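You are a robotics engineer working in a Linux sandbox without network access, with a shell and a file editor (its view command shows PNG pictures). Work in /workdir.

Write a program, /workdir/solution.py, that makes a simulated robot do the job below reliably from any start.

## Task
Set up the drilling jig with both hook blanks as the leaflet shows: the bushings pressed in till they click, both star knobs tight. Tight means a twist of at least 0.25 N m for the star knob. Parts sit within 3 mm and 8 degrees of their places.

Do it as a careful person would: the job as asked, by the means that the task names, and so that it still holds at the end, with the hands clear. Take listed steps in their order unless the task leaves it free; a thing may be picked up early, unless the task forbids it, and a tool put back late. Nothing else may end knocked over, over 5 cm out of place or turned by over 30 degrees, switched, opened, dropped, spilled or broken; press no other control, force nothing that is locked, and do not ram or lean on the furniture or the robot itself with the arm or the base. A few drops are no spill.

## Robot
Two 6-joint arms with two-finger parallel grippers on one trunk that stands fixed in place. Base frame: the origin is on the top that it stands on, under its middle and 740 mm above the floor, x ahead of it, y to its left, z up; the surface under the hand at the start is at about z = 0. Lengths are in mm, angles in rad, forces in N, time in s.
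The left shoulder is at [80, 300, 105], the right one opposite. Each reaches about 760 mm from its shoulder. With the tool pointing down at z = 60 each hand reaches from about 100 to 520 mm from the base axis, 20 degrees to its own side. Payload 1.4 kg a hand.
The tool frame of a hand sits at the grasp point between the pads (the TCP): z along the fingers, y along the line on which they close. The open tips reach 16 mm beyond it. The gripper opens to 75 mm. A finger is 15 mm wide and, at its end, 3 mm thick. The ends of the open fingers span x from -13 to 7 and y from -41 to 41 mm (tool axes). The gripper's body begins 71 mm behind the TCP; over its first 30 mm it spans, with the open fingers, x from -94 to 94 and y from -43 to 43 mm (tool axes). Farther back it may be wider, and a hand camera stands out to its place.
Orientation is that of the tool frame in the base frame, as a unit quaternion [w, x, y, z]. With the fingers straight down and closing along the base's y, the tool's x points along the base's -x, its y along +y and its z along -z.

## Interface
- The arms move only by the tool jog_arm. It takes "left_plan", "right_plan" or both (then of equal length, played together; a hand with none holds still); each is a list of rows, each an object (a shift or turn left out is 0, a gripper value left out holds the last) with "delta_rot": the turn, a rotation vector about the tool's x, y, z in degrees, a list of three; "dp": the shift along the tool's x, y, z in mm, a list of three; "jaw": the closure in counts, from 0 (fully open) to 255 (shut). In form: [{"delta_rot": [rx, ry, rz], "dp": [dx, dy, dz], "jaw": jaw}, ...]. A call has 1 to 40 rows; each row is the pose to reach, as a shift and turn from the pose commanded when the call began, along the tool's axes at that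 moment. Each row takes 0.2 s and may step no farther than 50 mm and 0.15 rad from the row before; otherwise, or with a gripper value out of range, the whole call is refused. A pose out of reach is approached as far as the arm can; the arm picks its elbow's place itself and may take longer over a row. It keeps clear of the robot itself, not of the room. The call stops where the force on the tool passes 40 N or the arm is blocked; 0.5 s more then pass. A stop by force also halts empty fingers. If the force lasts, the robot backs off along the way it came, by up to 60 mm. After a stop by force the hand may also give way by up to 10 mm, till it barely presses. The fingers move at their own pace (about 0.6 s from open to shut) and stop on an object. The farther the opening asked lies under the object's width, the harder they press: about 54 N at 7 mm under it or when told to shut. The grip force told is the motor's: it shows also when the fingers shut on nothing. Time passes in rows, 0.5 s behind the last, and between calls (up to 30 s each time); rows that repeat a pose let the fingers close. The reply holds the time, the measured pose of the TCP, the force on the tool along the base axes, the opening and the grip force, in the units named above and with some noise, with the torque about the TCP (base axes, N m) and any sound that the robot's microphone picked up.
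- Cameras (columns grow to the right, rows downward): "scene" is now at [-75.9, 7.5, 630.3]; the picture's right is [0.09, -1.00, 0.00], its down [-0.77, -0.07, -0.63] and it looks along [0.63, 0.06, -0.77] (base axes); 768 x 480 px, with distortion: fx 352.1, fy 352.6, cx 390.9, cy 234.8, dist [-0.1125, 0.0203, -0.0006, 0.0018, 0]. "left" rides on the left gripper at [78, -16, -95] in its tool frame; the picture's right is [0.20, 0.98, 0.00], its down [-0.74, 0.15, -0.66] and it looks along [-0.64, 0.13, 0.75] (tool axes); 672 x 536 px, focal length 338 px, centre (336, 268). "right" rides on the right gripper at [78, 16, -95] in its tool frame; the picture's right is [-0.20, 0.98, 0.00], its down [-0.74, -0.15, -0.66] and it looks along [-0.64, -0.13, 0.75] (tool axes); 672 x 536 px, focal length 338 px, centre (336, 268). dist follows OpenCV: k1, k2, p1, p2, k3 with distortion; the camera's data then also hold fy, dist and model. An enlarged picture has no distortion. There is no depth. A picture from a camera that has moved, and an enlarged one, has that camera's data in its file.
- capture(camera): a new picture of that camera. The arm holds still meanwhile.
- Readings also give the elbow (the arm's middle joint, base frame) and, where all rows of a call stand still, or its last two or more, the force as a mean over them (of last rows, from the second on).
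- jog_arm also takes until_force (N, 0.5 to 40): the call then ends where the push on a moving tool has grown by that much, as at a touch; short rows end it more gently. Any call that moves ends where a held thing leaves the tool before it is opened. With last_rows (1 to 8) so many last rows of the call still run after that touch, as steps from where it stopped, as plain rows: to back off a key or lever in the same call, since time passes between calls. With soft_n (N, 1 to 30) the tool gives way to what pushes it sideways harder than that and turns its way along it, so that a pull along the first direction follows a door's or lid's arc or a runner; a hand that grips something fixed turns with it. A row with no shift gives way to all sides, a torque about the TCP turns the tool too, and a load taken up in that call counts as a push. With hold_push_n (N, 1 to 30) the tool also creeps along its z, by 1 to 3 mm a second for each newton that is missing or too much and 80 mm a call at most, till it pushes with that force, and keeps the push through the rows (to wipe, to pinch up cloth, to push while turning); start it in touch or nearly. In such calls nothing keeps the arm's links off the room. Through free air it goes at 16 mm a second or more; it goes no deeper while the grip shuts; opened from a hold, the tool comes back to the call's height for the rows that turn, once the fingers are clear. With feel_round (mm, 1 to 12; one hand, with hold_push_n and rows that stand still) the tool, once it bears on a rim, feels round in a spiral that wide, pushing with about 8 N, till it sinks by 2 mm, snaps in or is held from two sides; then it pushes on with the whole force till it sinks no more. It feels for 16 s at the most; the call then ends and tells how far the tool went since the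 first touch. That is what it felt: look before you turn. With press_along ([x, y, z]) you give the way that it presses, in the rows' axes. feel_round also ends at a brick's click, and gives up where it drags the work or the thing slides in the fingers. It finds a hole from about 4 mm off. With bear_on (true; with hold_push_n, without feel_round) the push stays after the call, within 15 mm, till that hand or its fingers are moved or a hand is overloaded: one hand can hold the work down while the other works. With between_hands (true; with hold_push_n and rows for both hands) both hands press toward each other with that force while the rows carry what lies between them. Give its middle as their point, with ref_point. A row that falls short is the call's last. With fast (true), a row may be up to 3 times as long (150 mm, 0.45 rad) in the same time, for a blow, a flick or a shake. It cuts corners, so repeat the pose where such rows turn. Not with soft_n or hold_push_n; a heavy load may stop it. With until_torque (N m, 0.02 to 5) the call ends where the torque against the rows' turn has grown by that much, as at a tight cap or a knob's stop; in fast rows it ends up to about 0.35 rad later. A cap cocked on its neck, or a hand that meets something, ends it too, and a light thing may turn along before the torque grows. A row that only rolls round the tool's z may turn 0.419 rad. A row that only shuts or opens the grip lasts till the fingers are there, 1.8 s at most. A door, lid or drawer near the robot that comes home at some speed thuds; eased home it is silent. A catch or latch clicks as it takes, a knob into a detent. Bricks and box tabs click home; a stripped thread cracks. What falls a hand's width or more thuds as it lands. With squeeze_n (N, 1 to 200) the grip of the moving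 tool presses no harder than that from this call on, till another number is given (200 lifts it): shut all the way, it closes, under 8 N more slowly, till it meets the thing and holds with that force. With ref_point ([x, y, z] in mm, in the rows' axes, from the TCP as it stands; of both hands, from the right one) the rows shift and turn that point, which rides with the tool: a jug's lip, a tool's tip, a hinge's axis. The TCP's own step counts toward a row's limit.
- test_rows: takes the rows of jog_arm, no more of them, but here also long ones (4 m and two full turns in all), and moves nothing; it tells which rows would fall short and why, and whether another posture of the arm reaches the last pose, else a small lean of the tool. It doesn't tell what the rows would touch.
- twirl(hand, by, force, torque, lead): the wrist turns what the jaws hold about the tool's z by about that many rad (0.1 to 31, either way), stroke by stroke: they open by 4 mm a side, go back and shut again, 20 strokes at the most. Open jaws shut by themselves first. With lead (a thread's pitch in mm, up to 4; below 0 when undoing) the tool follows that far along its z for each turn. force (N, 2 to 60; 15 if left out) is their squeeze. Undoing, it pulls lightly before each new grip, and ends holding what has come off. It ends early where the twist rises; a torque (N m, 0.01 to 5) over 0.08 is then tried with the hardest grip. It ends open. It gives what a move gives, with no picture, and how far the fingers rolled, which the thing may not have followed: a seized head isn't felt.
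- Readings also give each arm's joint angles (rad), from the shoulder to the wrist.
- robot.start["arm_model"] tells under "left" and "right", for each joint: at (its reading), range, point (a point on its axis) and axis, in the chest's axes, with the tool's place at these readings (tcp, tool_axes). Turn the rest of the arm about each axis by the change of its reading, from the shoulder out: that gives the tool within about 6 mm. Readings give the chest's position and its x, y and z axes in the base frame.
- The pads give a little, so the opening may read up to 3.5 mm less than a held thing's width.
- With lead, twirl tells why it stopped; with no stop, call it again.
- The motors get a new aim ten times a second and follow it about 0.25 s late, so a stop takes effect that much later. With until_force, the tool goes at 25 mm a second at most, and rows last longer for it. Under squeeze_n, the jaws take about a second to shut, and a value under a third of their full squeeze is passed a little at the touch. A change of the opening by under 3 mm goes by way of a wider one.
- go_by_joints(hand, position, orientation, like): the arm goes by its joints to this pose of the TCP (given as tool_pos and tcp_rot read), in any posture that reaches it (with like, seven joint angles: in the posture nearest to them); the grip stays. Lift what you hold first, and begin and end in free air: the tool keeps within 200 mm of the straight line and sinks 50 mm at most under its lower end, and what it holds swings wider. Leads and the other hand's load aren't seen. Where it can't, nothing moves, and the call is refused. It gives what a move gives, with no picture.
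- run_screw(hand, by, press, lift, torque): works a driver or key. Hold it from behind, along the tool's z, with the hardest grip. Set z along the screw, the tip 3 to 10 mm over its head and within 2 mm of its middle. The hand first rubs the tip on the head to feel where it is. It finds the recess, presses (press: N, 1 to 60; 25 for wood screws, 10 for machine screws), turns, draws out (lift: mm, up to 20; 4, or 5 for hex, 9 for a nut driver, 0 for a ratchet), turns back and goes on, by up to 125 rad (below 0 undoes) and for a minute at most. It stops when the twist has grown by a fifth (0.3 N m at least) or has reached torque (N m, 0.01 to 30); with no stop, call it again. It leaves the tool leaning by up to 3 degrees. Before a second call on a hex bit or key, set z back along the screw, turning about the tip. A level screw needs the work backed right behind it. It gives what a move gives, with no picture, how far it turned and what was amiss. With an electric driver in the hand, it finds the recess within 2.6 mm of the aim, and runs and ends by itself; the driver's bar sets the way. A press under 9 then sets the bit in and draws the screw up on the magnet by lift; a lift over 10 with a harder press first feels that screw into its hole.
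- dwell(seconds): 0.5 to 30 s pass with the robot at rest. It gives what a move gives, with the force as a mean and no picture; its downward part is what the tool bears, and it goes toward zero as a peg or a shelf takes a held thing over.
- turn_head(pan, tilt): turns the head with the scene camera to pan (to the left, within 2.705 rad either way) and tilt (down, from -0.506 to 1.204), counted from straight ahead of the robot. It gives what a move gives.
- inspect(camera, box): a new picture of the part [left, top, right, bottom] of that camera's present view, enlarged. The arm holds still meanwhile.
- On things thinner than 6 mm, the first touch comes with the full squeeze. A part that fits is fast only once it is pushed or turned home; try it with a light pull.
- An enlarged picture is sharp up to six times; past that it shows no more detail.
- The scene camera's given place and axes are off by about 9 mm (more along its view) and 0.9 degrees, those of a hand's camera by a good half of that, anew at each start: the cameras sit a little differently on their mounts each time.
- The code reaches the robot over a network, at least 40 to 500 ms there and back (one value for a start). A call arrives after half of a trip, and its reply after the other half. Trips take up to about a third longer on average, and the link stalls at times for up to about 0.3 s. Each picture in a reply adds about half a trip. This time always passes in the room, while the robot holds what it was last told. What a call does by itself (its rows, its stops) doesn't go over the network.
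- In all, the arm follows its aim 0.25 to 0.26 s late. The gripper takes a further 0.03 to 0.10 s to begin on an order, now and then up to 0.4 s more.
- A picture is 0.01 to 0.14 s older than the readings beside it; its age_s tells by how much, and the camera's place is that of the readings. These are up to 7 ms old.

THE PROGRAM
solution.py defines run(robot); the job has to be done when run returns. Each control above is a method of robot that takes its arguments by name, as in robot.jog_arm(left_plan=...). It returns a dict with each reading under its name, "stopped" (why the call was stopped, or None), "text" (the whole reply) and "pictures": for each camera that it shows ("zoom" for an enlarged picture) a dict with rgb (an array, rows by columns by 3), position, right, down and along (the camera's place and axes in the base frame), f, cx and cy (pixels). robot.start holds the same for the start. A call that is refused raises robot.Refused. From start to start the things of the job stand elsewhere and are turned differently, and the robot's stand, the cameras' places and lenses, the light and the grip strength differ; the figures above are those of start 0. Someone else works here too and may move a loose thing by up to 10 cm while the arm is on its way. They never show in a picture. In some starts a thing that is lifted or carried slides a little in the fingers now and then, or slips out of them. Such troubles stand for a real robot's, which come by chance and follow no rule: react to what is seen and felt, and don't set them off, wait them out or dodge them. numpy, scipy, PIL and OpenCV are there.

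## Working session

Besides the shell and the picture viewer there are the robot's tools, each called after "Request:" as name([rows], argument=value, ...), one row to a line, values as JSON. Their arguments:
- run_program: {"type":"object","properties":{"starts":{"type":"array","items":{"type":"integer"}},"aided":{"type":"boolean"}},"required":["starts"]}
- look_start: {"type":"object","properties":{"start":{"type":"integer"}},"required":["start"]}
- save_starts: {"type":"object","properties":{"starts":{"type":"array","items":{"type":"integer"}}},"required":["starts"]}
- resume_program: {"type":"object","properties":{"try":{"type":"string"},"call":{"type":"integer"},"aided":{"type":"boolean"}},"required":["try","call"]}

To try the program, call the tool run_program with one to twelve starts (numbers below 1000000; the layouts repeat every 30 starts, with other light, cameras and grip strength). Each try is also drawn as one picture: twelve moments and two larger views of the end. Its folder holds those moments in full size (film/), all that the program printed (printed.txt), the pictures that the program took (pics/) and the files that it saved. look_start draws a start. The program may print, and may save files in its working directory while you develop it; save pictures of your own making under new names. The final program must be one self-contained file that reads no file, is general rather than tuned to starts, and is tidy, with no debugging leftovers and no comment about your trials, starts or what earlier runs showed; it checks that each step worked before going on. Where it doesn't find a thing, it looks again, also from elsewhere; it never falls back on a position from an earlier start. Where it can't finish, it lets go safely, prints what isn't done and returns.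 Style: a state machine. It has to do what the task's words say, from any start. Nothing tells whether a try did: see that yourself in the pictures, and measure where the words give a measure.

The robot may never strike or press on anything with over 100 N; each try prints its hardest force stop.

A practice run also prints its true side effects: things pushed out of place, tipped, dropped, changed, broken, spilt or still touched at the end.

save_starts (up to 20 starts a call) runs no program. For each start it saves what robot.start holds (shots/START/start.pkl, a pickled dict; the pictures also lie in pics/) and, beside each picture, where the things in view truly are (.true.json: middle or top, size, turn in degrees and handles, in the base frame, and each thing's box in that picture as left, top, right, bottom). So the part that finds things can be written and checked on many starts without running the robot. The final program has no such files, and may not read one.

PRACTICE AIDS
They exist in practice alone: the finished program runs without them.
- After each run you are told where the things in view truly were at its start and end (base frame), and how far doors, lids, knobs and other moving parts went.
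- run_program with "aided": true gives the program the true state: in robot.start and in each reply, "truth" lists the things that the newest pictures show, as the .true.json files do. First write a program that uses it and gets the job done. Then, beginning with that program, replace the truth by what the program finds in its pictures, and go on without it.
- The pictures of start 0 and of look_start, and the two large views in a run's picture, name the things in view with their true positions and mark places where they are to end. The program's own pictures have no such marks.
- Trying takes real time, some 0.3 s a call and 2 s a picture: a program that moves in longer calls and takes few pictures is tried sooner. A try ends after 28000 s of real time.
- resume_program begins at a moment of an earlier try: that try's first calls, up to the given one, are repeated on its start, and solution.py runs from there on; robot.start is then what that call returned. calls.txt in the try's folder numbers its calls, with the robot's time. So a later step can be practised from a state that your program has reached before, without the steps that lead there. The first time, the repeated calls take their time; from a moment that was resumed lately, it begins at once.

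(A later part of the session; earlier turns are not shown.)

```bash
cd /workdir; wc -l src/*.py
```

```text
   105 src/a_math.py
   122 src/b_shape.py
   256 src/c_models.py
   270 src/d_vision.py
    77 src/e_world.py
   319 src/f_arm.py
   151 src/g_plan.py
   173 src/h_find.py
   182 src/i_sight.py
   449 src/j_job.py
  2104 total
```

```bash
cd /workdir; cat src/a_math.py src/b_shape.py src/c_models.py
```

```text
"""Sets up the drilling jig as its leaflet shows.

All that is known of the room is kept as solids in the frame of the build
board. Cameras, arms and parts are located by fitting these solids to the edges
in the pictures, and each part is steered onto its seat under the hand's camera.
"""

import contextlib
import enum
import itertools
import math
from collections import Counter
from dataclasses import dataclass

import cv2
import numpy as np
from scipy.spatial import ConvexHull
from scipy.spatial.transform import Rotation

# ---------------------------------------------------------------------------
# Poses (4 x 4 matrices, millimetres)
# ---------------------------------------------------------------------------

DEG = math.pi / 180
UP = np.array([0.0, 0.0, 1.0])
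X, Y, Z = 0, 1, 2
inv = np.linalg.inv
norm = np.linalg.norm


class Trouble(Exception):
    """A step did not go as intended."""


class NoWay(Trouble):
    """A move was not begun, as the arm cannot make it."""


def pose(position=(0, 0, 0), rotation=None):
    T = np.eye(4)
    T[:3, 3] = position
    if rotation is not None:
        T[:3, :3] = rotation
    return T


def shift(x=0.0, y=0.0, z=0.0):
    return pose((x, y, z))


def turn(axis, angle):
    """Rotation about X, Y or Z; an array of angles gives an array of poses."""
    c, s = np.cos(angle), np.sin(angle)
    i, j = (axis + 1) % 3, (axis + 2) % 3
    T = np.zeros(np.shape(angle) + (4, 4)) + np.eye(4)
    T[..., i, i], T[..., i, j], T[..., j, i], T[..., j, j] = c, -s, s, c
    return T


def rot_matrix(vector):
    return cv2.Rodrigues(np.asarray(vector, float))[0]


def rot_vector(T):
    return Rotation.from_matrix(T[..., :3, :3]).as_rotvec()


def about(point, vector, move=(0, 0, 0)):
    """Turn by a rotation vector about a point, then shift."""
    R = rot_matrix(vector)
    return pose(point - R @ point + move, R)


def apply(T, points):
    """Move points by a pose, or a list of points by each of many poses."""
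    origin = T[:3, 3] if T.ndim == 2 else T[..., None, :3, 3]
    return np.asarray(points, float) @ np.swapaxes(T[..., :3, :3], -1, -2) + origin


def heading(T):
    return math.atan2(T[1, 0], T[0, 0])


def angle_between(a, b):
    return math.atan2(norm(np.cross(a, b)), np.dot(a, b))


def turn_onto(a, b):
    """The shortest rotation vector that takes direction a to direction b."""
    axis = np.cross(a, b)
    return axis / max(norm(axis), 1e-12) * angle_between(a, b)


def gap(A, B):
    """Distance and angle between poses."""
    cos = (np.sum(A[..., :3, :3] * B[..., :3, :3], (-1, -2)) - 1) / 2
    return norm(A[..., :3, 3] - B[..., :3, 3], axis=-1), np.arccos(np.clip(cos, -1, 1))


def between(A, B, count):
    """Poses in so many even steps along the straight line from A to B."""
    vector, move = rot_vector(B @ inv(A)), B[:3, 3] - A[:3, 3]
    return np.array([about(A[:3, 3], vector * k, move * k) @ A for k in np.arange(1, count + 1) / count])



# ---------------------------------------------------------------------------
# Solids
# ---------------------------------------------------------------------------

# Log brightness, redness and blueness of each material, and their spreads.
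PALETTE = {
    'unknown': (4.80, -0.10, -0.10, 3.00, 3.00, 3.00),
    'robot': (4.80, -0.10, -0.10, 3.00, 3.00, 3.00),
    'table': (5.00, -0.19, -0.02, 0.40, 0.08, 0.08),
    'paper': (5.30, -0.19, 0.00, 0.40, 0.10, 0.10),
    'board': (4.58, -0.41, -0.17, 0.40, 0.10, 0.09),
    'base': (5.15, -0.10, -0.17, 0.50, 0.09, 0.11),
    'cleat': (4.90, 0.00, -0.31, 0.50, 0.11, 0.13),
    'fence': (4.37, 0.05, -0.20, 0.40, 0.15, 0.13),
    'red': (4.35, 0.64, -0.07, 0.50, 0.25, 0.15),
    'blank': (4.80, -0.07, -0.21, 0.60, 0.10, 0.14),
    'steel': (4.95, -0.15, -0.07, 0.55, 0.12, 0.13),
    'blue': (4.66, -0.55, 0.51, 0.40, 0.20, 0.20),
    'brass': (4.25, 0.03, -1.00, 0.60, 0.25, 0.35),
    'black': (4.00, -0.20, 0.00, 0.50, 0.12, 0.13),
    'foot': (4.39, -0.19, 0.02, 0.45, 0.10, 0.10),
    'finger': (3.90, -0.20, 0.03, 0.50, 0.11, 0.11),
}
MATERIALS = list(PALETTE)
COLOURS = np.array(list(PALETTE.values()), np.float32)


def rectangle(x0, x1, y0, y1):
    return np.array([(x0, y0), (x1, y0), (x1, y1), (x0, y1)], float)


def arc(x, y, radius, start, end, count):
    a = np.linspace(start, end, count) * DEG
    return np.stack([x + radius * np.cos(a), y + radius * np.sin(a)], 1)


def circle(radius, x=0.0, y=0.0, count=28):
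    return arc(x, y, radius, 0, 360, count + 1)[:-1]


def inset(outline, by):
    """A counter-clockwise outline with its sides moved inward."""
    side = np.roll(outline, -1, 0) - outline
    inward = np.stack([-side[:, 1], side[:, 0]], 1) / norm(side, axis=1)[:, None]
    before = np.roll(inward, 1, 0)
    return outline + by * (inward + before) / (1 + np.sum(inward * before, 1))[:, None]


def ring(outline, z):
    return np.column_stack([outline, np.full(len(outline), float(z))])


def walls(outline, z0, z1, bevel=0.0):
    """The rings of an upright prism, with bevelled rims if asked."""
    if not bevel:
        return [ring(outline, z0), ring(outline, z1)]
    rim = inset(outline, bevel)
    return [ring(rim, z0), ring(outline, z0 + abs(bevel)), ring(outline, z1 - abs(bevel)), ring(rim, z1)]


def turned(profile, x=0.0, y=0.0):
    """The rings of a lathe part from its (radius, z) profile."""
    return [ring(circle(r, x, y), z) for r, z in profile]


def block(material, x0, x1, y0, y1, z0, z1):
    return material, walls(rectangle(*sorted((x0, x1)), *sorted((y0, y1))), z0, z1), []


def lattice(low, high, spacing):
    """Points at most so far apart that fill a box."""
    axes = [np.linspace(a, b, math.ceil((b - a) / spacing) + 1) for a, b in zip(low, high)]
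    return np.stack(np.meshgrid(*axes), -1).reshape(-1, len(axes))


class Shape:
    """Solids made of stacked rings, with sample points along their edges.

    Each solid is (material, rings, bores); a bore is a stack of rings too.
    """

    def __init__(self, solids, spacing=1.5):
        self.faces, materials, stacks = [], [], []
        for material, rings, bores in solids:
            bottom, top = [], []
            for k, stack in enumerate([rings, *bores]):
                first = sum(len(r) for r in stacks)
                stacks.extend(stack)
                index = first + np.arange(len(stack) * len(stack[0])).reshape(len(stack), -1)
                index = index[:, ::-1] if k else index
                bottom.append(index[0, ::-1])
                top.append(index[-1])
                for low, high in zip(index, index[1:]):
                    quads = np.stack([low, np.roll(low, -1), np.roll(high, -1), high], 1)
                    self.faces.extend([quad] for quad in quads)
            self.faces.extend([bottom, top])
            materials.extend([MATERIALS.index(material)] * (len(self.faces) - len(materials)))
        self.vertices = np.vstack(stacks)
        self.materials = np.array(materials)
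        corners = [self.vertices[loops[0]] for loops in self.faces]
        self.middles = np.array([c.mean(0) for c in corners])
        normals = np.array([np.cross(c, np.roll(c, -1, 0)).sum(0) for c in corners])
        self.normals = normals / norm(normals, axis=1)[:, None]
        self._sample_edges(spacing)

    def _sample_edges(self, spacing):
        owner = {(a, b): k for k, loops in enumerate(self.faces) for loop in loops
                 for a, b in zip(loop, np.roll(loop, -1))}
        edges = np.array([(a, b, k, owner[b, a]) for (a, b), k in owner.items() if a < b])
        span = self.vertices[edges[:, 1]] - self.vertices[edges[:, 0]]
        length = norm(span, axis=1)
        counts = np.maximum(np.round(length / spacing), 1).astype(int)
        self.edge_of = np.repeat(np.arange(len(edges)), counts)
        self.fraction = np.concatenate([(np.arange(n) + 0.5) / n for n in counts])[:, None]
        self.ends = edges[self.edge_of, :2]
        self.sides = edges[self.edge_of, 2:]
        self.points = self.vertices[self.ends[:, 0]] + self.fraction * span[self.edge_of]
        self.tangents = (span / length[:, None])[self.edge_of]
        bend = np.sum(self.normals[self.sides[:, 0]] * self.normals[self.sides[:, 1]], 1)
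        self.sharp = bend < math.cos(35 * DEG)

# ---------------------------------------------------------------------------
# The workplace, in the frame of the build board (origin on the table under its middle)
# ---------------------------------------------------------------------------

BOTH = (1, -1)
BOARD_SIZE, BOARD_TOP = (260, 680), 11.0
BASE_TOP, STUD_TOP = 29.0, 70.0
STUD_X, STUD_Y = -5.0, 98.0
THREAD_LENGTH, LEAD = 7.3, 1.25 / (2 * math.pi)     # the lead is in mm for each rad
BASE_PLACE = shift(15)
LEAFLET_WIDTH, LEAFLET_DEPTH, LEAFLET_HEIGHT = 420.0, 150.0, 265.0

TABLE = Shape([block('table', -415, 370, -600, 600, -20, 0)], 200)
SURROUNDS = Shape([block('unknown', 355, 420, -700, 700, 0, 700), block('unknown', -480, 420, -700, -590, 0, 700),
                   block('unknown', -480, 420, 610, 700, 0, 80)], 200)
BOARD = Shape([block('board', -130, 130, -340, 340, 0, BOARD_TOP)], 2.5)
FITTINGS = Shape([solid for s in BOTH for solid in (
    block('cleat', -7, 37, s * 121, s * 131, BOARD_TOP, 19.2),
    block('cleat', 15 + s * 56, 15 + s * 66, -40, 40, BOARD_TOP, 19.2),
    block('cleat', s * 80, s * 88, 166, 234, BOARD_TOP, 19),
    block('cleat', s * 80, s * 88, -200, -160, BOARD_TOP, 19),
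    ('cleat', walls(rectangle(s * 35 - 15, s * 35 + 15, -255, -225), BOARD_TOP, 22),
     [walls(circle(6.9, s * 35, -240), BOARD_TOP, 22)]))])
BASE = Shape([block('base', -55, 55, -120, 120, BOARD_TOP, BASE_TOP),
              block('fence', -38, -23.4, -79.8, 79.8, BASE_TOP - 1, 34.1),
              *(('steel', turned([(3.95, BASE_TOP), (3.95, STUD_TOP - 0.9), (3.05, STUD_TOP)], STUD_X, s * STUD_Y), [])
                for s in BOTH)])
LEAFLET = Shape([('paper', [ring(rectangle(x, x + 4, -LEAFLET_WIDTH / 2, LEAFLET_WIDTH / 2), z)
                            for x, z in ((0, 0), (LEAFLET_DEPTH, LEAFLET_HEIGHT))], [])], 4)

# ---------------------------------------------------------------------------
# The robot's outward shape
# ---------------------------------------------------------------------------

POST = Shape([('robot', [*turned([(58, 0), (58, 20), (36, 24)]), ring(circle(36, -150), 480)], [])], 200)
PEDESTAL = Shape([('robot', turned([(37, -105), (37, -70), (48, -60), (48, 60)]), [])], 200)
FOOT_CORNERS = ((27, 92, 0), (-27, 92, 90), (-27, -92, 180), (27, -92, 270))
FOOT = Shape([('foot', walls(np.vstack([arc(x, y, 8, a, a + 90, 4) for x, y, a in FOOT_CORNERS]), -105, -104.6), [])], 2.5)
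LIMBS = [Shape([block('robot', *box)], 200) for box in (
    (-45, 45, -48, 48, -40, 310), (-45, 285, -45, 45, -40, 105), (-40, 40, -45, 45, -110, 40), (-95, 110, -50, 50, -190, 16))]

TIP = 16.0
FULL_OPENING = 75.0
# Sections of a finger in the tool frame: z, back and front x, inner and outer y from the pad.
FINGER_SECTIONS = np.array([(-60.8, -88.0, 4.0, 5.45, 25.2), (-48.7, -63.4, 6.0, 3.07, 23.2),
                            (-11.4, -28.7, 6.66, 0.64, 7.05), (11.6, -8.7, 6.3, -0.25, 3.3),
                            (TIP, -3.4, 5.85, 0.0, 2.64)])
PALM = Shape([block('finger', -92, 4, -45, 45, -100, -70)], 200)


def finger_shape(side, with_carriage):
    rings = [ring(rectangle(back, front, *sorted((side * inner, side * outer))), z)
             for z, back, front, inner, outer in FINGER_SECTIONS]
    carriage = [block('finger', -15.8, 6.3, -35.4 * side, 22.9 * side, -68.8, -63)] if with_carriage else []
    return Shape([('finger', rings, []), *carriage], 1.0)


FINGERS = {(side, carriage): finger_shape(side, carriage) for side in BOTH for carriage in (False, True)}


def finger_points(opening, levels):
    """Points on both fingers' sections at these levels."""
    points = []
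    for z in levels:
        back, front, inner, outer = (np.interp(z, FINGER_SECTIONS[:, 0], column) for column in FINGER_SECTIONS.T[1:])
        points.append(lattice((back, inner + opening / 2, z), (front, outer + opening / 2, z), 7 - z / 8))
    points = np.vstack(points)
    return np.vstack([points, points * (1, -1, 1)])


def hand_points(side, opening):
    """Points on the fingertips, on the rest of the fingers, and on the body and its camera."""
    body = np.vstack([lattice((-92, -45, -100), (6, 45, -70), 30), lattice((-80, -36, -170), (-8, 36, -130), 40),
                      lattice((66, -14, -116), (94, 14, -90), 14) - (0, 16 * side, 0)])
    return finger_points(opening, (TIP, 11.6, 6)), finger_points(opening, (-2, -11, -23, -36, -49, -61)), body


# ---------------------------------------------------------------------------
# The parts: their shapes, their symmetries and the ways to grip them
# ---------------------------------------------------------------------------

LEAN_STEP = 7.5 * DEG
LEANS = np.arange(0, 360, 7.5) * DEG


@dataclass
class Pinch:
    """The fingers close along an axis of the part through a centre, from any side round that axis."""
    centre: tuple
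    axis: int
    width: float
    depths: tuple       # how far the tips may reach past the centre, best first
    cost: float = 0.0   # only from a pinch that costs nothing does a part go onto the jig

    def opening(self, skew=0.0):
        return min(self.width + 13 + 35 * abs(skew), FULL_OPENING)


@dataclass
class Grip:
    tool: np.ndarray    # in the part's frame
    pinch: Pinch
    cost: float


class Kind:
    """A kind of part. Its frame lies in its middle, with z up as it sits in the jig."""

    def __init__(self, name, solids, pieces, fold, pinches, rests, spacing=1.5, spins=(np.eye(4),)):
        self.name, self.shape = name, Shape(solids, spacing)
        self.spins = spins      # turns that its silhouette does not tell apart
        self.pieces = [np.vstack(rings) for rings in pieces]
        # A part is known by the colour of its last solid.
        self.material, mark, _ = solids[-1]
        self.marks = self.pieces if len(solids) == 1 else [np.vstack(mark)]
        self.area = ConvexHull(np.vstack(self.marks)[:, :2]).volume
        self.round = fold > 2
        self.twins = turn(Z, np.arange(fold) * 360 / fold * DEG)
        self.rests = rests
        self.size = np.ptp(self.shape.vertices, axis=0)
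        self.radius = norm(self.shape.vertices, axis=1).max()
        self.long = self.radius > 60
        self.bulk = lattice(-self.size / 2, self.size / 2, 10)
        self.attitudes = list(self._attitudes(fold))
        hulls = [ConvexHull(piece).equations for piece in self.pieces]
        self.grips = [self._grip(pinch, flip, rank, lean, hulls) for pinch in pinches
                      for flip in (BOTH if fold == 1 or pinch.axis == Z else (1,))
                      for rank in range(len(pinch.depths)) for lean in LEANS]

    def _attitudes(self, fold):
        """The ways in which the part may lie, each with its odds."""
        if self.round:
            tilts = [turn(Y, tilt * DEG) for tilt in (0, 25, 50, 75, 100, 125, 155, 180)]
        else:
            tilts = [turn(X, tilt * DEG) for tilt in ((0, 90, 180, 270) if len(self.rests) > 1 else (0,))]
        for number, tilt in enumerate(tilts):
            count = max(round(16 * norm(tilt[:2, 2])), 1) if self.round else round(self.radius / 1.5 / fold)
            for yaw in np.arange(count) * 360 / count / (1 if self.round else fold):
                yield turn(Z, yaw * DEG) @ tilt, 0.95 if number else 1.0

    @staticmethod
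    def _grip(pinch, flip, rank, lean, hulls):
        y, z = flip * np.eye(3)[pinch.axis], -np.eye(3)[Y if pinch.axis == Z else Z]
        square = pose(pinch.centre, np.stack([np.cross(y, z), y, z], 1))
        tool = square @ turn(Y, lean) @ shift(z=pinch.depths[rank] - TIP)
        fingers = apply(tool, finger_points(pinch.width + 4, (TIP, 10, 4, -2, -8, -14, -20, -30, -40)))
        blocked = any(np.any(np.all(fingers @ hull[:, :3].T + hull[:, 3] < 1, 1)) for hull in hulls)
        return Grip(tool, pinch, math.inf if blocked else 0.6 * rank + pinch.cost)

    def lowest(self, T):
        return apply(T, self.shape.vertices)[:, 2].min()

    def highest(self, T):
        return apply(T, self.shape.vertices)[:, 2].max()

    def clearance(self, T):
        """How far the fingers have to rise from a grip to be clear of the part."""
        return self.highest(T) - T[2, 3] + 12

    def nearest_twin(self, goal, T):
        """Of the poses that look just like the goal, the one that T reaches with the least turn."""
        if self.round:
            return pose(goal[:3, 3], rot_matrix(turn_onto(T[:3, 2], goal[:3, 2])) @ T[:3, :3])
        twins = goal @ self.twins
        return twins[np.argmin(gap(twins, T)[1])]


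ROLLS = turn(X, np.array([0, 22, -22, 45, -45]) * DEG)


def long_pinches(middle, width, depths):
    return [Pinch((middle, 0, 0), Y, width, depths), *(Pinch((s * 45, 0, 0), Y, width, depths[::2], 3) for s in BOTH)]


def nest_plate():
    outside = walls(rectangle(-112, 112, -26, 26), -4, 4)
    holes = [walls(circle(4.6, s * STUD_Y, -8), -4, 4) for s in BOTH]
    pocket = np.array([(-35.7, -20.7), (35.7, -20.7), (35.7, 20.7), (5, 20.7), (5, 4.7), (-35.7, 4.7)])
    pockets = [walls(pocket + (s * 43, 0), -4, 4) for s in BOTH]
    return Kind('nest plate', [('red', outside, holes + pockets)], [outside], 1,
                long_pinches(-2, 52, (2.5, 1.2, 0, -1)), [np.eye(4)], spins=ROLLS)


def guide_bar():
    outside = walls(rectangle(-112, 112, -14, 14), -5, 5)
    holes = [walls(circle(r, s * x), -5, 5) for s in BOTH for r, x in ((4.3, STUD_Y), (6, 43))]
    return Kind('guide bar', [('steel', outside, holes), block('blue', -26, 26, -8, 8, 4.8, 5.1)], [outside], 2,
                long_pinches(0, 28, (3.3, 2, 0.5)), [np.eye(4)], spins=ROLLS)


def hook_blank():
    heel, tip = arc(28, -13, 7, -90, 0, 6), arc(27.2, 12.2, 7.8, 0, 170, 11)
    outline = np.vstack([[(-35, -20)], heel, tip, arc(11.3, 12.7, 8.9, -12, -80, 5), [(10.5, 3.8), (-35, 3.8)]])
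    shank, hook = np.vstack([[(-35, -20)], heel, [(35, 3.8), (-35, 3.8)]]), np.vstack([[(16, 3.8), (35, 3.8)], tip])
    pinches = [Pinch((-6, -8, 4.5), Y, 24, (3.8, 2.3, 0.8)), Pinch((-25, -8, 4.5), Y, 24, (4, 1), 3), Pinch((25, 0, 4.5), Y, 40, (4, 1), 3),
               Pinch((0, -8, 0), Z, 19, (5,), 3), Pinch((0, -4.5, 0), X, 70, (5, 3), 7)]
    return Kind('hook blank', [('blank', walls(outline, -9.4, 9.4), [])],
                [walls(shank, -9.4, 9.4), walls(hook, -9.4, 9.4)], 1, pinches, [np.eye(4), turn(X, 90 * DEG)], 1.0)


def drill_bushing():
    outside = turned([(4.8, -9), (6, -7.8), (6, 0), (8.2, 0), (9, 0.8), (9, 8.2), (8.2, 9)])
    bore = turned([(3.2, -9), (2.5, -8.3), (2.5, 8.3), (3.2, 9)])
    pinches = [Pinch((0, 0, 4.8), Y, 18, (2.6, 1.3)), Pinch((0, 0, -4.5), Y, 12, (2.6, 1.3), 3), Pinch((0, 0, 0), Z, 18, (2,), 5)]
    return Kind('drill bushing', [('brass', outside, [bore])], [outside[:3], outside[3:]], 24,
                pinches, [np.eye(4), turn(Y, 90 * DEG)], 0.6)


def star_knob():
    def section(z, radius, lobes=0.0):
        a = np.arange(40) * 9 * DEG
        return ring(circle(1, count=40) * (radius + lobes * np.cos(5 * a))[:, None], z - 12.5)

    outside = [section(0, 10.3), section(10.5, 10.3), section(10.5, 16.5, 1.7), section(12.9, 19, 1.7),
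               section(21.8, 19, 1.7), section(25, 16.5, 1.7)]
    return Kind('star knob', [('black', outside, [turned([(4.2, -12.5), (4.2, 11.6), (5.1, 12.5)])])],
                [outside[:2], outside[2:]], 20, [Pinch((0, 0, 5), Y, 40, (6.5, 3.5)), Pinch((0, 0, 0), Z, 25, (6, 2), 5)],
                [np.eye(4), turn(Y, 90 * DEG)], 1.0, turn(Z, np.array([0, 24, 48]) * DEG))


KINDS = PLATE, BLANK, BAR, BUSHING, KNOB = nest_plate(), hook_blank(), guide_bar(), drill_bushing(), star_knob()


@dataclass(eq=False)
class Thing:
    name: str
    shape: Shape
    pose: np.ndarray
    kind: Kind = None


@dataclass(eq=False)
class Seat:
    """A place in the jig, given in the frame of the base or of the part that carries it."""
    name: str
    kind: Kind
    host: str
    place: np.ndarray
    entry: float        # how far over its place the part first meets the jig
    let_go: float = 0.0  # how far over its place the fingers have to leave it
    part: Thing = None
    done: bool = False
    fast: bool = False  # whether a bushing has clicked, or a knob is tight


def leaflet_steps():
    """The seats in the leaflet's order, the left one of a pair first."""
    sides = (('left', 1), ('right', -1))
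    return [
        Seat('nest plate', PLATE, 'base', shift(STUD_X + 8, 0, 33) @ turn(Z, -90 * DEG), 41, 4),
        *(Seat(f'{name} blank', BLANK, 'nest plate', shift(-43 * s, 0, 5.5), 8, 0.5) for name, s in sides),
        Seat('guide bar', BAR, 'base', shift(STUD_X, 0, 53) @ turn(Z, -90 * DEG), 22),
        *(Seat(f'{name} bushing', BUSHING, 'guide bar', shift(-43 * s, 0, 5), 9) for name, s in sides),
        *(Seat(f'{name} knob', KNOB, 'base', shift(STUD_X, STUD_Y * s, 70.5), 12, THREAD_LENGTH) for name, s in sides)]
```

```bash
cd /workdir; cat src/d_vision.py src/e_world.py
```

```text
# ---------------------------------------------------------------------------
# Vision: solids are drawn where they are believed to be, and their edges are
# moved onto the edges of the picture
# ---------------------------------------------------------------------------

NEAR_PLANE = 15.0
TONE = np.array([[1 / 3, 1 / 3, 1 / 3], [1, -1, 0], [0, -1, 1]], np.float32)
CONTRAST = np.array([1.0, 1.3, 1.3], np.float32)
SHADE = 0.5


def tones(rgb):
    """Log brightness, redness and blueness."""
    return np.log(np.asarray(rgb, np.float32) + 8) @ TONE.T


class View:
    """A picture without distortion, and the pose of the camera that took it."""

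    def __init__(self, picture, camera_pose):
        self.rgb = cv2.GaussianBlur(np.asarray(picture['rgb'], np.float32), (0, 0), 0.6)
        self.height, self.width = self.rgb.shape[:2]
        self.f = float(picture['f'])
        self.centre = np.array([picture['cx'], picture['cy']], float) - 0.5
        self.pose = camera_pose
        self.cast = None

    def project(self, points):
        local = apply(inv(self.pose), points)
        return self.pixels(local), local[..., 2]

    def pixels(self, local):
        return local[..., :2] / np.maximum(local[..., 2:], 1e-3) * self.f + self.centre

    def rays(self, uv):
        uv = np.asarray(uv, float)
        return np.concatenate([(uv - self.centre) / self.f, np.ones(uv.shape[:-1] + (1,))], -1)

    def on_plane(self, uv, z):
        ray = self.rays(uv) @ self.pose[:3, :3].T
        return self.pose[:3, 3] + ray * (z - self.pose[2, 3]) / ray[..., 2:]

    def inside(self, uv, margin=0):
        return ((uv[..., 0] >= margin) & (uv[..., 0] <= self.width - 1 - margin)
                & (uv[..., 1] >= margin) & (uv[..., 1] <= self.height - 1 - margin))


def clip_near(loop):
    if loop[:, 2].min() >= NEAR_PLANE:
        return loop
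    kept = []
    for a, b in zip(loop, np.roll(loop, -1, 0)):
        if a[2] >= NEAR_PLANE:
            kept.append(a)
        if (a[2] >= NEAR_PLANE) != (b[2] >= NEAR_PLANE):
            kept.append(a + (b - a) * (NEAR_PLANE - a[2]) / (b[2] - a[2]))
    return np.array(kept).reshape(-1, 3)


class Drawing:
    """The face, body and material that each pixel of a view should show."""

    def __init__(self, view, bodies):
        self.view, self.names = view, list(bodies)
        self.face = np.zeros((view.height, view.width), np.int32)
        nearness = self.nearness = np.zeros(self.face.shape, np.float32)
        planes, owners, materials = [np.zeros((1, 3))], [[-1]], [[0]]
        across = ((np.arange(view.width) - view.centre[0]) / view.f).astype(np.float32)
        down = ((np.arange(view.height) - view.centre[1]) / view.f).astype(np.float32)[:, None]
        size, count = np.array([view.width, view.height]), 1
        for number, (shape, T) in enumerate(bodies.values()):
            M = inv(view.pose) @ T
            vertices, normals = apply(M, shape.vertices), shape.normals @ M[:3, :3].T
            offsets = np.sum(normals * apply(M, shape.middles), 1)
            plane = (normals / np.minimum(offsets, -1e-6)[:, None]).astype(np.float32)
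            uv, ahead = view.pixels(vertices), vertices[:, 2].min() >= NEAR_PLANE
            unseen = vertices[:, 2].max() < NEAR_PLANE or ahead and np.any((uv.max(0) < 0) | (uv.min(0) > size))
            for k in [] if unseen else np.flatnonzero(offsets < -1e-3):
                loops = [uv[loop] if ahead else view.pixels(clip_near(vertices[loop])) for loop in shape.faces[k]]
                if len(loops[0]) < 3:
                    continue
                u0, v0 = np.maximum(loops[0].min(0), 0).astype(int)
                u1, v1 = np.minimum(loops[0].max(0) + 2, size).astype(int)
                if u1 <= u0 or v1 <= v0:
                    continue
                mask = np.zeros((v1 - v0, u1 - u0), np.uint8)
                cv2.fillPoly(mask, [((p - (u0, v0)) * 16).astype(np.int32) for p in loops if len(p) > 2], 1, shift=4)
                near = plane[k, 0] * across[u0:u1] + (plane[k, 1] * down[v0:v1] + plane[k, 2])
                near = np.minimum(near, np.float32(1 / max(vertices[shape.faces[k][0], 2].min(), NEAR_PLANE)))
                front = (mask > 0) & (near > nearness[v0:v1, u0:u1])
                nearness[v0:v1, u0:u1][front] = near[front]
                self.face[v0:v1, u0:u1][front] = count + k
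            planes.append(plane)
            owners.append([number] * len(plane))
            materials.append(shape.materials)
            count += len(plane)
        self.planes, self.owners = np.vstack(planes), np.concatenate(owners)
        self.materials = np.concatenate(materials)

    def face_at(self, uv):
        u = np.clip(np.round(uv[:, 0]), 0, self.view.width - 1).astype(int)
        v = np.clip(np.round(uv[:, 1]), 0, self.view.height - 1).astype(int)
        return self.face[v, u]

    def mask(self, names):
        return np.isin(self.owners, [self.names.index(n) for n in names if n in self.names])[self.face]

    def colour_cast(self):
        """How the picture's tones differ from the nominal ones, judged on the large surfaces."""
        material = self.materials[self.face[::6, ::6]]
        large = np.isin(material, [MATERIALS.index(m) for m in ('table', 'board', 'base')])
        if large.sum() < 200:
            return np.zeros(3, np.float32)
        return np.median(tones(self.view.rgb[::6, ::6][large]) - COLOURS[material[large], :3], 0)


def likeness(tone, material, shade=0.0):
    """From 0 to 1: how well the tones suit the materials, if shadow may take so much off their brightness."""
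    model = COLOURS[material]
    miss = tone - model[..., :3]
    miss[..., 0] -= np.clip(miss[..., 0], -shade, 0)
    return np.exp(-0.25 * np.sum((miss / model[..., 3:]) ** 2, -1))


class Edges:
    """The visible edge points of some bodies in a view, and the picture's edges near each."""

    CHOICES = 4

    def __init__(self, drawing, bodies, names, spacing):
        view = self.view = drawing.view
        eye = view.pose[:3, 3]
        hand = drawing.mask([n for n in drawing.names if 'finger' in n and n not in names])
        hand = cv2.dilate(hand.astype(np.uint8), np.ones((7, 7), np.uint8))
        found = []
        for name in names:
            shape, T = bodies[name]
            sight = apply(inv(T), eye) - shape.points
            facing = np.einsum('nkj,nj->nk', shape.normals[shape.sides], sight) > 0
            index = np.flatnonzero((facing[:, 0] != facing[:, 1]) | (facing[:, 0] & shape.sharp))
            points = apply(T, shape.points[index])
            uv, depth = view.project(points)
            seen = view.inside(uv, 3) & (depth > NEAR_PLANE)
            index, points, uv, depth = index[seen], points[seen], uv[seen], depth[seen]
            along = view.project(points + 0.1 * shape.tangents[index] @ T[:3, :3].T)[0] - uv
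            normal = along[:, ::-1] * (-1, 1) / (norm(along, axis=1)[:, None] + 1e-9)
            faces = np.stack([drawing.face_at(uv + s * normal) for s in (-1.7, 1.7)], 1)
            behind = 1 / np.maximum(np.einsum('nkj,nj->nk', drawing.planes[faces], view.rays(uv)), 1e-6)
            clear = behind > depth[:, None] - 1.5 - 2 * depth[:, None] / view.f
            own = drawing.owners[faces] == drawing.names.index(name)
            keep = clear.any(1) & (clear | own).all(1) & own.any(1) & (norm(along, axis=1) > 0.015 * view.f / depth)
            keep &= hand[uv[:, 1].astype(int), uv[:, 0].astype(int)] == 0
            cell = np.column_stack([uv // spacing, shape.sides[index].min(1)])[keep]
            pick = np.flatnonzero(keep)[np.unique(cell, axis=0, return_index=True)[1]]
            sides = np.stack([drawing.materials[drawing.face_at(uv[pick] + s * normal[pick])] for s in (-2.5, 2.5)], 1)
            found.append((points[pick], uv[pick], normal[pick], sides))
        self.points, self.uv, self.normal, self.sides = map(np.concatenate, zip(*found))
        self.outline = self.sides[:, 0] != self.sides[:, 1]

    def search(self, reach):
        """Find the likeliest few edges within so many pixels of each point."""
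        view, count = self.view, len(self.uv)
        steps = np.arange(-reach - 3, reach + 4, dtype=np.float32)
        line = self.uv[:, None] + steps[None, :, None] * self.normal[:, None]
        aside = (self.normal[:, ::-1] * (1, -1))[:, None]
        rgb = sum(cv2.remap(view.rgb, (line + s * aside).astype(np.float32), None, cv2.INTER_LINEAR,
                            borderMode=cv2.BORDER_REPLICATE) for s in (-1.3, 0, 1.3)) / 3
        tone = tones(rgb) - view.cast
        contrast = norm((tone[:, 4:-2] - tone[:, 2:-4]) * CONTRAST, axis=2)
        before, after = (tone[:, :-6] + tone[:, 1:-5]) / 2, (tone[:, 6:] + tone[:, 5:-1]) / 2
        match = (0.05 + likeness(before, self.sides[:, :1], SHADE)) * (0.05 + likeness(after, self.sides[:, 1:], SHADE))
        slope = norm(rgb[:, 4:-2] - rgb[:, 2:-4], axis=2)
        peak = np.zeros(slope.shape, bool)
        peak[:, 1:-1] = (slope[:, 1:-1] >= slope[:, :-2]) & (slope[:, 1:-1] > slope[:, 2:])
        score = peak * view.inside(line[:, 3:-3], 1) * match * contrast ** 3 / (contrast ** 3 + 0.1 ** 3)
        best = np.argsort(-score, 1)[:, :self.CHOICES]
        rows = np.arange(count)[:, None]
        a, b, c = (slope[rows, np.clip(best + d, 0, 2 * reach)] for d in (-1, 0, 1))
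        self.offsets = best - reach + np.clip(0.5 * (a - c) / np.minimum(a - 2 * b + c, -1e-6), -0.5, 0.5)
        self.scores = score[rows, best] * np.where(self.outline, 1.0, 0.5)[:, None]

    def linearise(self, D, pivot, axes):
        """Pixel shifts across the edges under the displacement D, and their rates of change."""
        points = apply(D, self.points)
        uv, depth = self.view.project(points)
        slant = np.sum(self.normal * (uv - self.view.centre), 1)
        push = np.column_stack([self.normal * self.view.f, -slant]) / depth[:, None] @ self.view.pose[:3, :3].T
        rates = np.hstack([push @ axes, np.cross(points - apply(D, pivot), push) @ axes])
        return np.sum((uv - self.uv) * self.normal, 1), rates


@dataclass
class Fit:
    move: np.ndarray        # displacement of the fitted bodies, in the world
    support: float          # share of their outline that the pictures confirm
    count: int              # number of outline points looked at
    information: np.ndarray  # what the pictures tell about the six parameters


def align(views, bodies, names, pivot, sigma, axes=np.eye(3), riders=()):
    """Displace the named bodies as one so that their edges meet those of the pictures.

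    sigma holds the doubt (mm along the axes, degrees about them through the pivot).
    Riders move along, but their edges do not count.
    """
    pivot, sigma = np.asarray(pivot, float), np.asarray(sigma, float) * np.repeat([1, DEG], 3)
    x, information, edges = np.zeros(6), np.diag(sigma ** -2), []
    rng = np.random.default_rng(0)

    def displacement(x):
        return about(pivot, axes @ x[3:], axes @ x[:3])

    def refine(x, back, widths):
        for width in widths:
            parts = [e.linearise(displacement(x) @ back, apply(inv(back), pivot), axes) for e in edges]
            moved, rates = map(np.concatenate, zip(*parts))
            miss = offsets - moved[:, None]
            share = scores * np.exp(-0.5 * (miss / width) ** 2)
            total = share.sum(1)
            weight = share / (total + 0.08)[:, None] / (1.5 * width) ** 2
            information = rates.T @ (rates * weight.sum(1)[:, None]) + np.diag(sigma ** -2)
            x = x + np.linalg.solve(information, rates.T @ (weight * miss).sum(1) - x / sigma ** 2)
        return x, information, total

    for stage in range(5):
        back = inv(displacement(x))
        placed = {n: (s, displacement(x) @ T if n in names or n in riders else T) for n, (s, T) in bodies.items()}
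        edges = []
        for view in views:
            drawing = Drawing(view, placed)
            view.cast = drawing.colour_cast()
            edges.append(Edges(drawing, placed, names, 5 if stage else 7))
        edges = [e for e in edges if len(e.uv)]
        if sum(len(e.uv) for e in edges) < 12:
            return Fit(np.eye(4), 0.0, 0, np.zeros((6, 6)))
        rates = np.vstack([e.linearise(np.eye(4), apply(displacement(x), pivot), axes)[1] for e in edges])
        if stage == 0:
            reach = int(np.clip(2.5 * np.percentile(norm(rates * sigma, axis=1), 80), 6, 90))
        for e in edges:
            e.search(reach)
        offsets, scores = np.vstack([e.offsets for e in edges]), np.vstack([e.scores for e in edges])
        starts, width = [x], min(reach / 3, 2.0)
        if stage == 0 and reach > 8:
            width = max(reach / 9, 2.0)
            starts += best_guesses(rng, rates, sigma, offsets, scores, width)
        widths = np.geomspace(width, max(width / 2.5, 0.6), 10)
        trials = [refine(start, back, widths) for start in starts]
        x, information, total = max(trials, key=lambda t: 0.3 * np.log(0.08 + t[2]).sum() - 0.5 * np.sum((t[0] / sigma) ** 2))
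        if reach <= 4:
            break
        reach = max(reach // 3, 4)
    outline = np.concatenate([e.outline for e in edges])
    support = float(max(np.mean(total[outline] > 0.05), np.mean(total > 0.05))) if outline.any() else 0.0
    return Fit(displacement(x), support, int(outline.sum()), information - np.diag(sigma ** -2))


def best_guesses(rng, rates, sigma, offsets, scores, width, count=5):
    """Draw displacements within the doubt and keep those that bring the most edges together."""
    some = rng.permutation(len(rates))[:250]
    guesses = rng.normal(size=(1500, 6)) * sigma * 1.2
    for spread in (0.3, None):
        miss = (offsets[some] - (guesses @ rates[some].T)[..., None]).astype(np.float32)
        merit = np.log(0.15 + np.sum(scores[some] * np.exp(-0.5 * (miss / (1.3 * width)) ** 2), 2)).sum(1)
        order = np.argsort(-merit)
        if spread is None:
            return list(guesses[order[:4 * count:4]])
        guesses = np.repeat(guesses[order[:30]], 30, 0) + rng.normal(size=(900, 6)) * sigma * spread


# ---------------------------------------------------------------------------
# What is where
# ---------------------------------------------------------------------------

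class World:
    """The things in the room, as far as they are known."""

    def __init__(self):
        self.things = {}
        self.seats = leaflet_steps()
        for name, shape in (('table', TABLE), ('board', BOARD), ('fittings', FITTINGS)):
            self.add(name, shape, np.eye(4))
        self.add('base', BASE, BASE_PLACE)

    def add(self, name, shape, T, kind=None):
        self.things[name] = Thing(name, shape, T, kind)
        return self.things[name]

    def add_part(self, kind, T):
        name = next(name for k in range(99) if (name := f'{kind.name} {k}') not in self.things)
        return self.add(name, kind.shape, T, kind)

    def remove(self, thing):
        del self.things[thing.name]

    def bodies(self, without=None):
        return {name: (thing.shape, thing.pose) for name, thing in self.things.items() if thing is not without}

    def seated(self):
        return [seat.part for seat in self.seats if seat.part]

    def loose(self, kind=None):
        return [thing for thing in self.things.values()
                if thing.kind and kind in (None, thing.kind) and thing not in self.seated()]

    def landmarks(self):
        return ['board', 'fittings', 'base', *(part.name for part in self.seated() if not part.kind.round)]

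    def host(self, seat):
        return next((other.part for other in self.seats if other.name == seat.host), self.things['base'])

    def seat_pose(self, seat):
        return self.host(seat).pose @ seat.place

    def missing(self, kind):
        return len(self.loose(kind)) < sum(seat.kind is kind and not seat.part for seat in self.seats)

    def terrain(self, without=None):
        return Terrain({**self.bodies(without), 'surrounds': (SURROUNDS, np.eye(4))})


class Terrain:
    """The height of everything, as seen from far above."""

    EYE, CELL = 20000.0, 2.0

    def __init__(self, bodies):
        picture = {'rgb': np.zeros((680, 440, 3)), 'f': self.EYE / self.CELL, 'cx': 240, 'cy': 340}
        self.view = View(picture, shift(z=self.EYE) @ turn(X, 180 * DEG))
        nearness = np.maximum(Drawing(self.view, bodies).nearness, 1 / self.EYE)
        self.maps = {0: (self.EYE - 1 / nearness.astype(float)).astype(np.float32)}

    def height(self, points, margin=0):
        """The highest ground within the margin of each point, sideways; the lowest for a margin below zero."""
        if margin not in self.maps:
            disc = cv2.getStructuringElement(cv2.MORPH_ELLIPSE, (2 * round(abs(margin) / self.CELL) + 1,) * 2)
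            self.maps[margin] = (cv2.dilate if margin > 0 else cv2.erode)(self.maps[0], disc)
        scale = self.view.f / (self.EYE - points[..., 2])
        u = np.clip(points[..., 0] * scale + self.view.centre[0] + 0.5, 0, self.view.width - 1)
        v = np.clip(self.view.centre[1] + 0.5 - points[..., 1] * scale, 0, self.view.height - 1)
        return self.maps[margin][v.astype(int), u.astype(int)]

    def room(self, points, sideways, below):
        """By how much the lowest of the points clears the margins; below zero it does not."""
        return (points[..., 2] - self.height(points, sideways)).min(-1) - below
```

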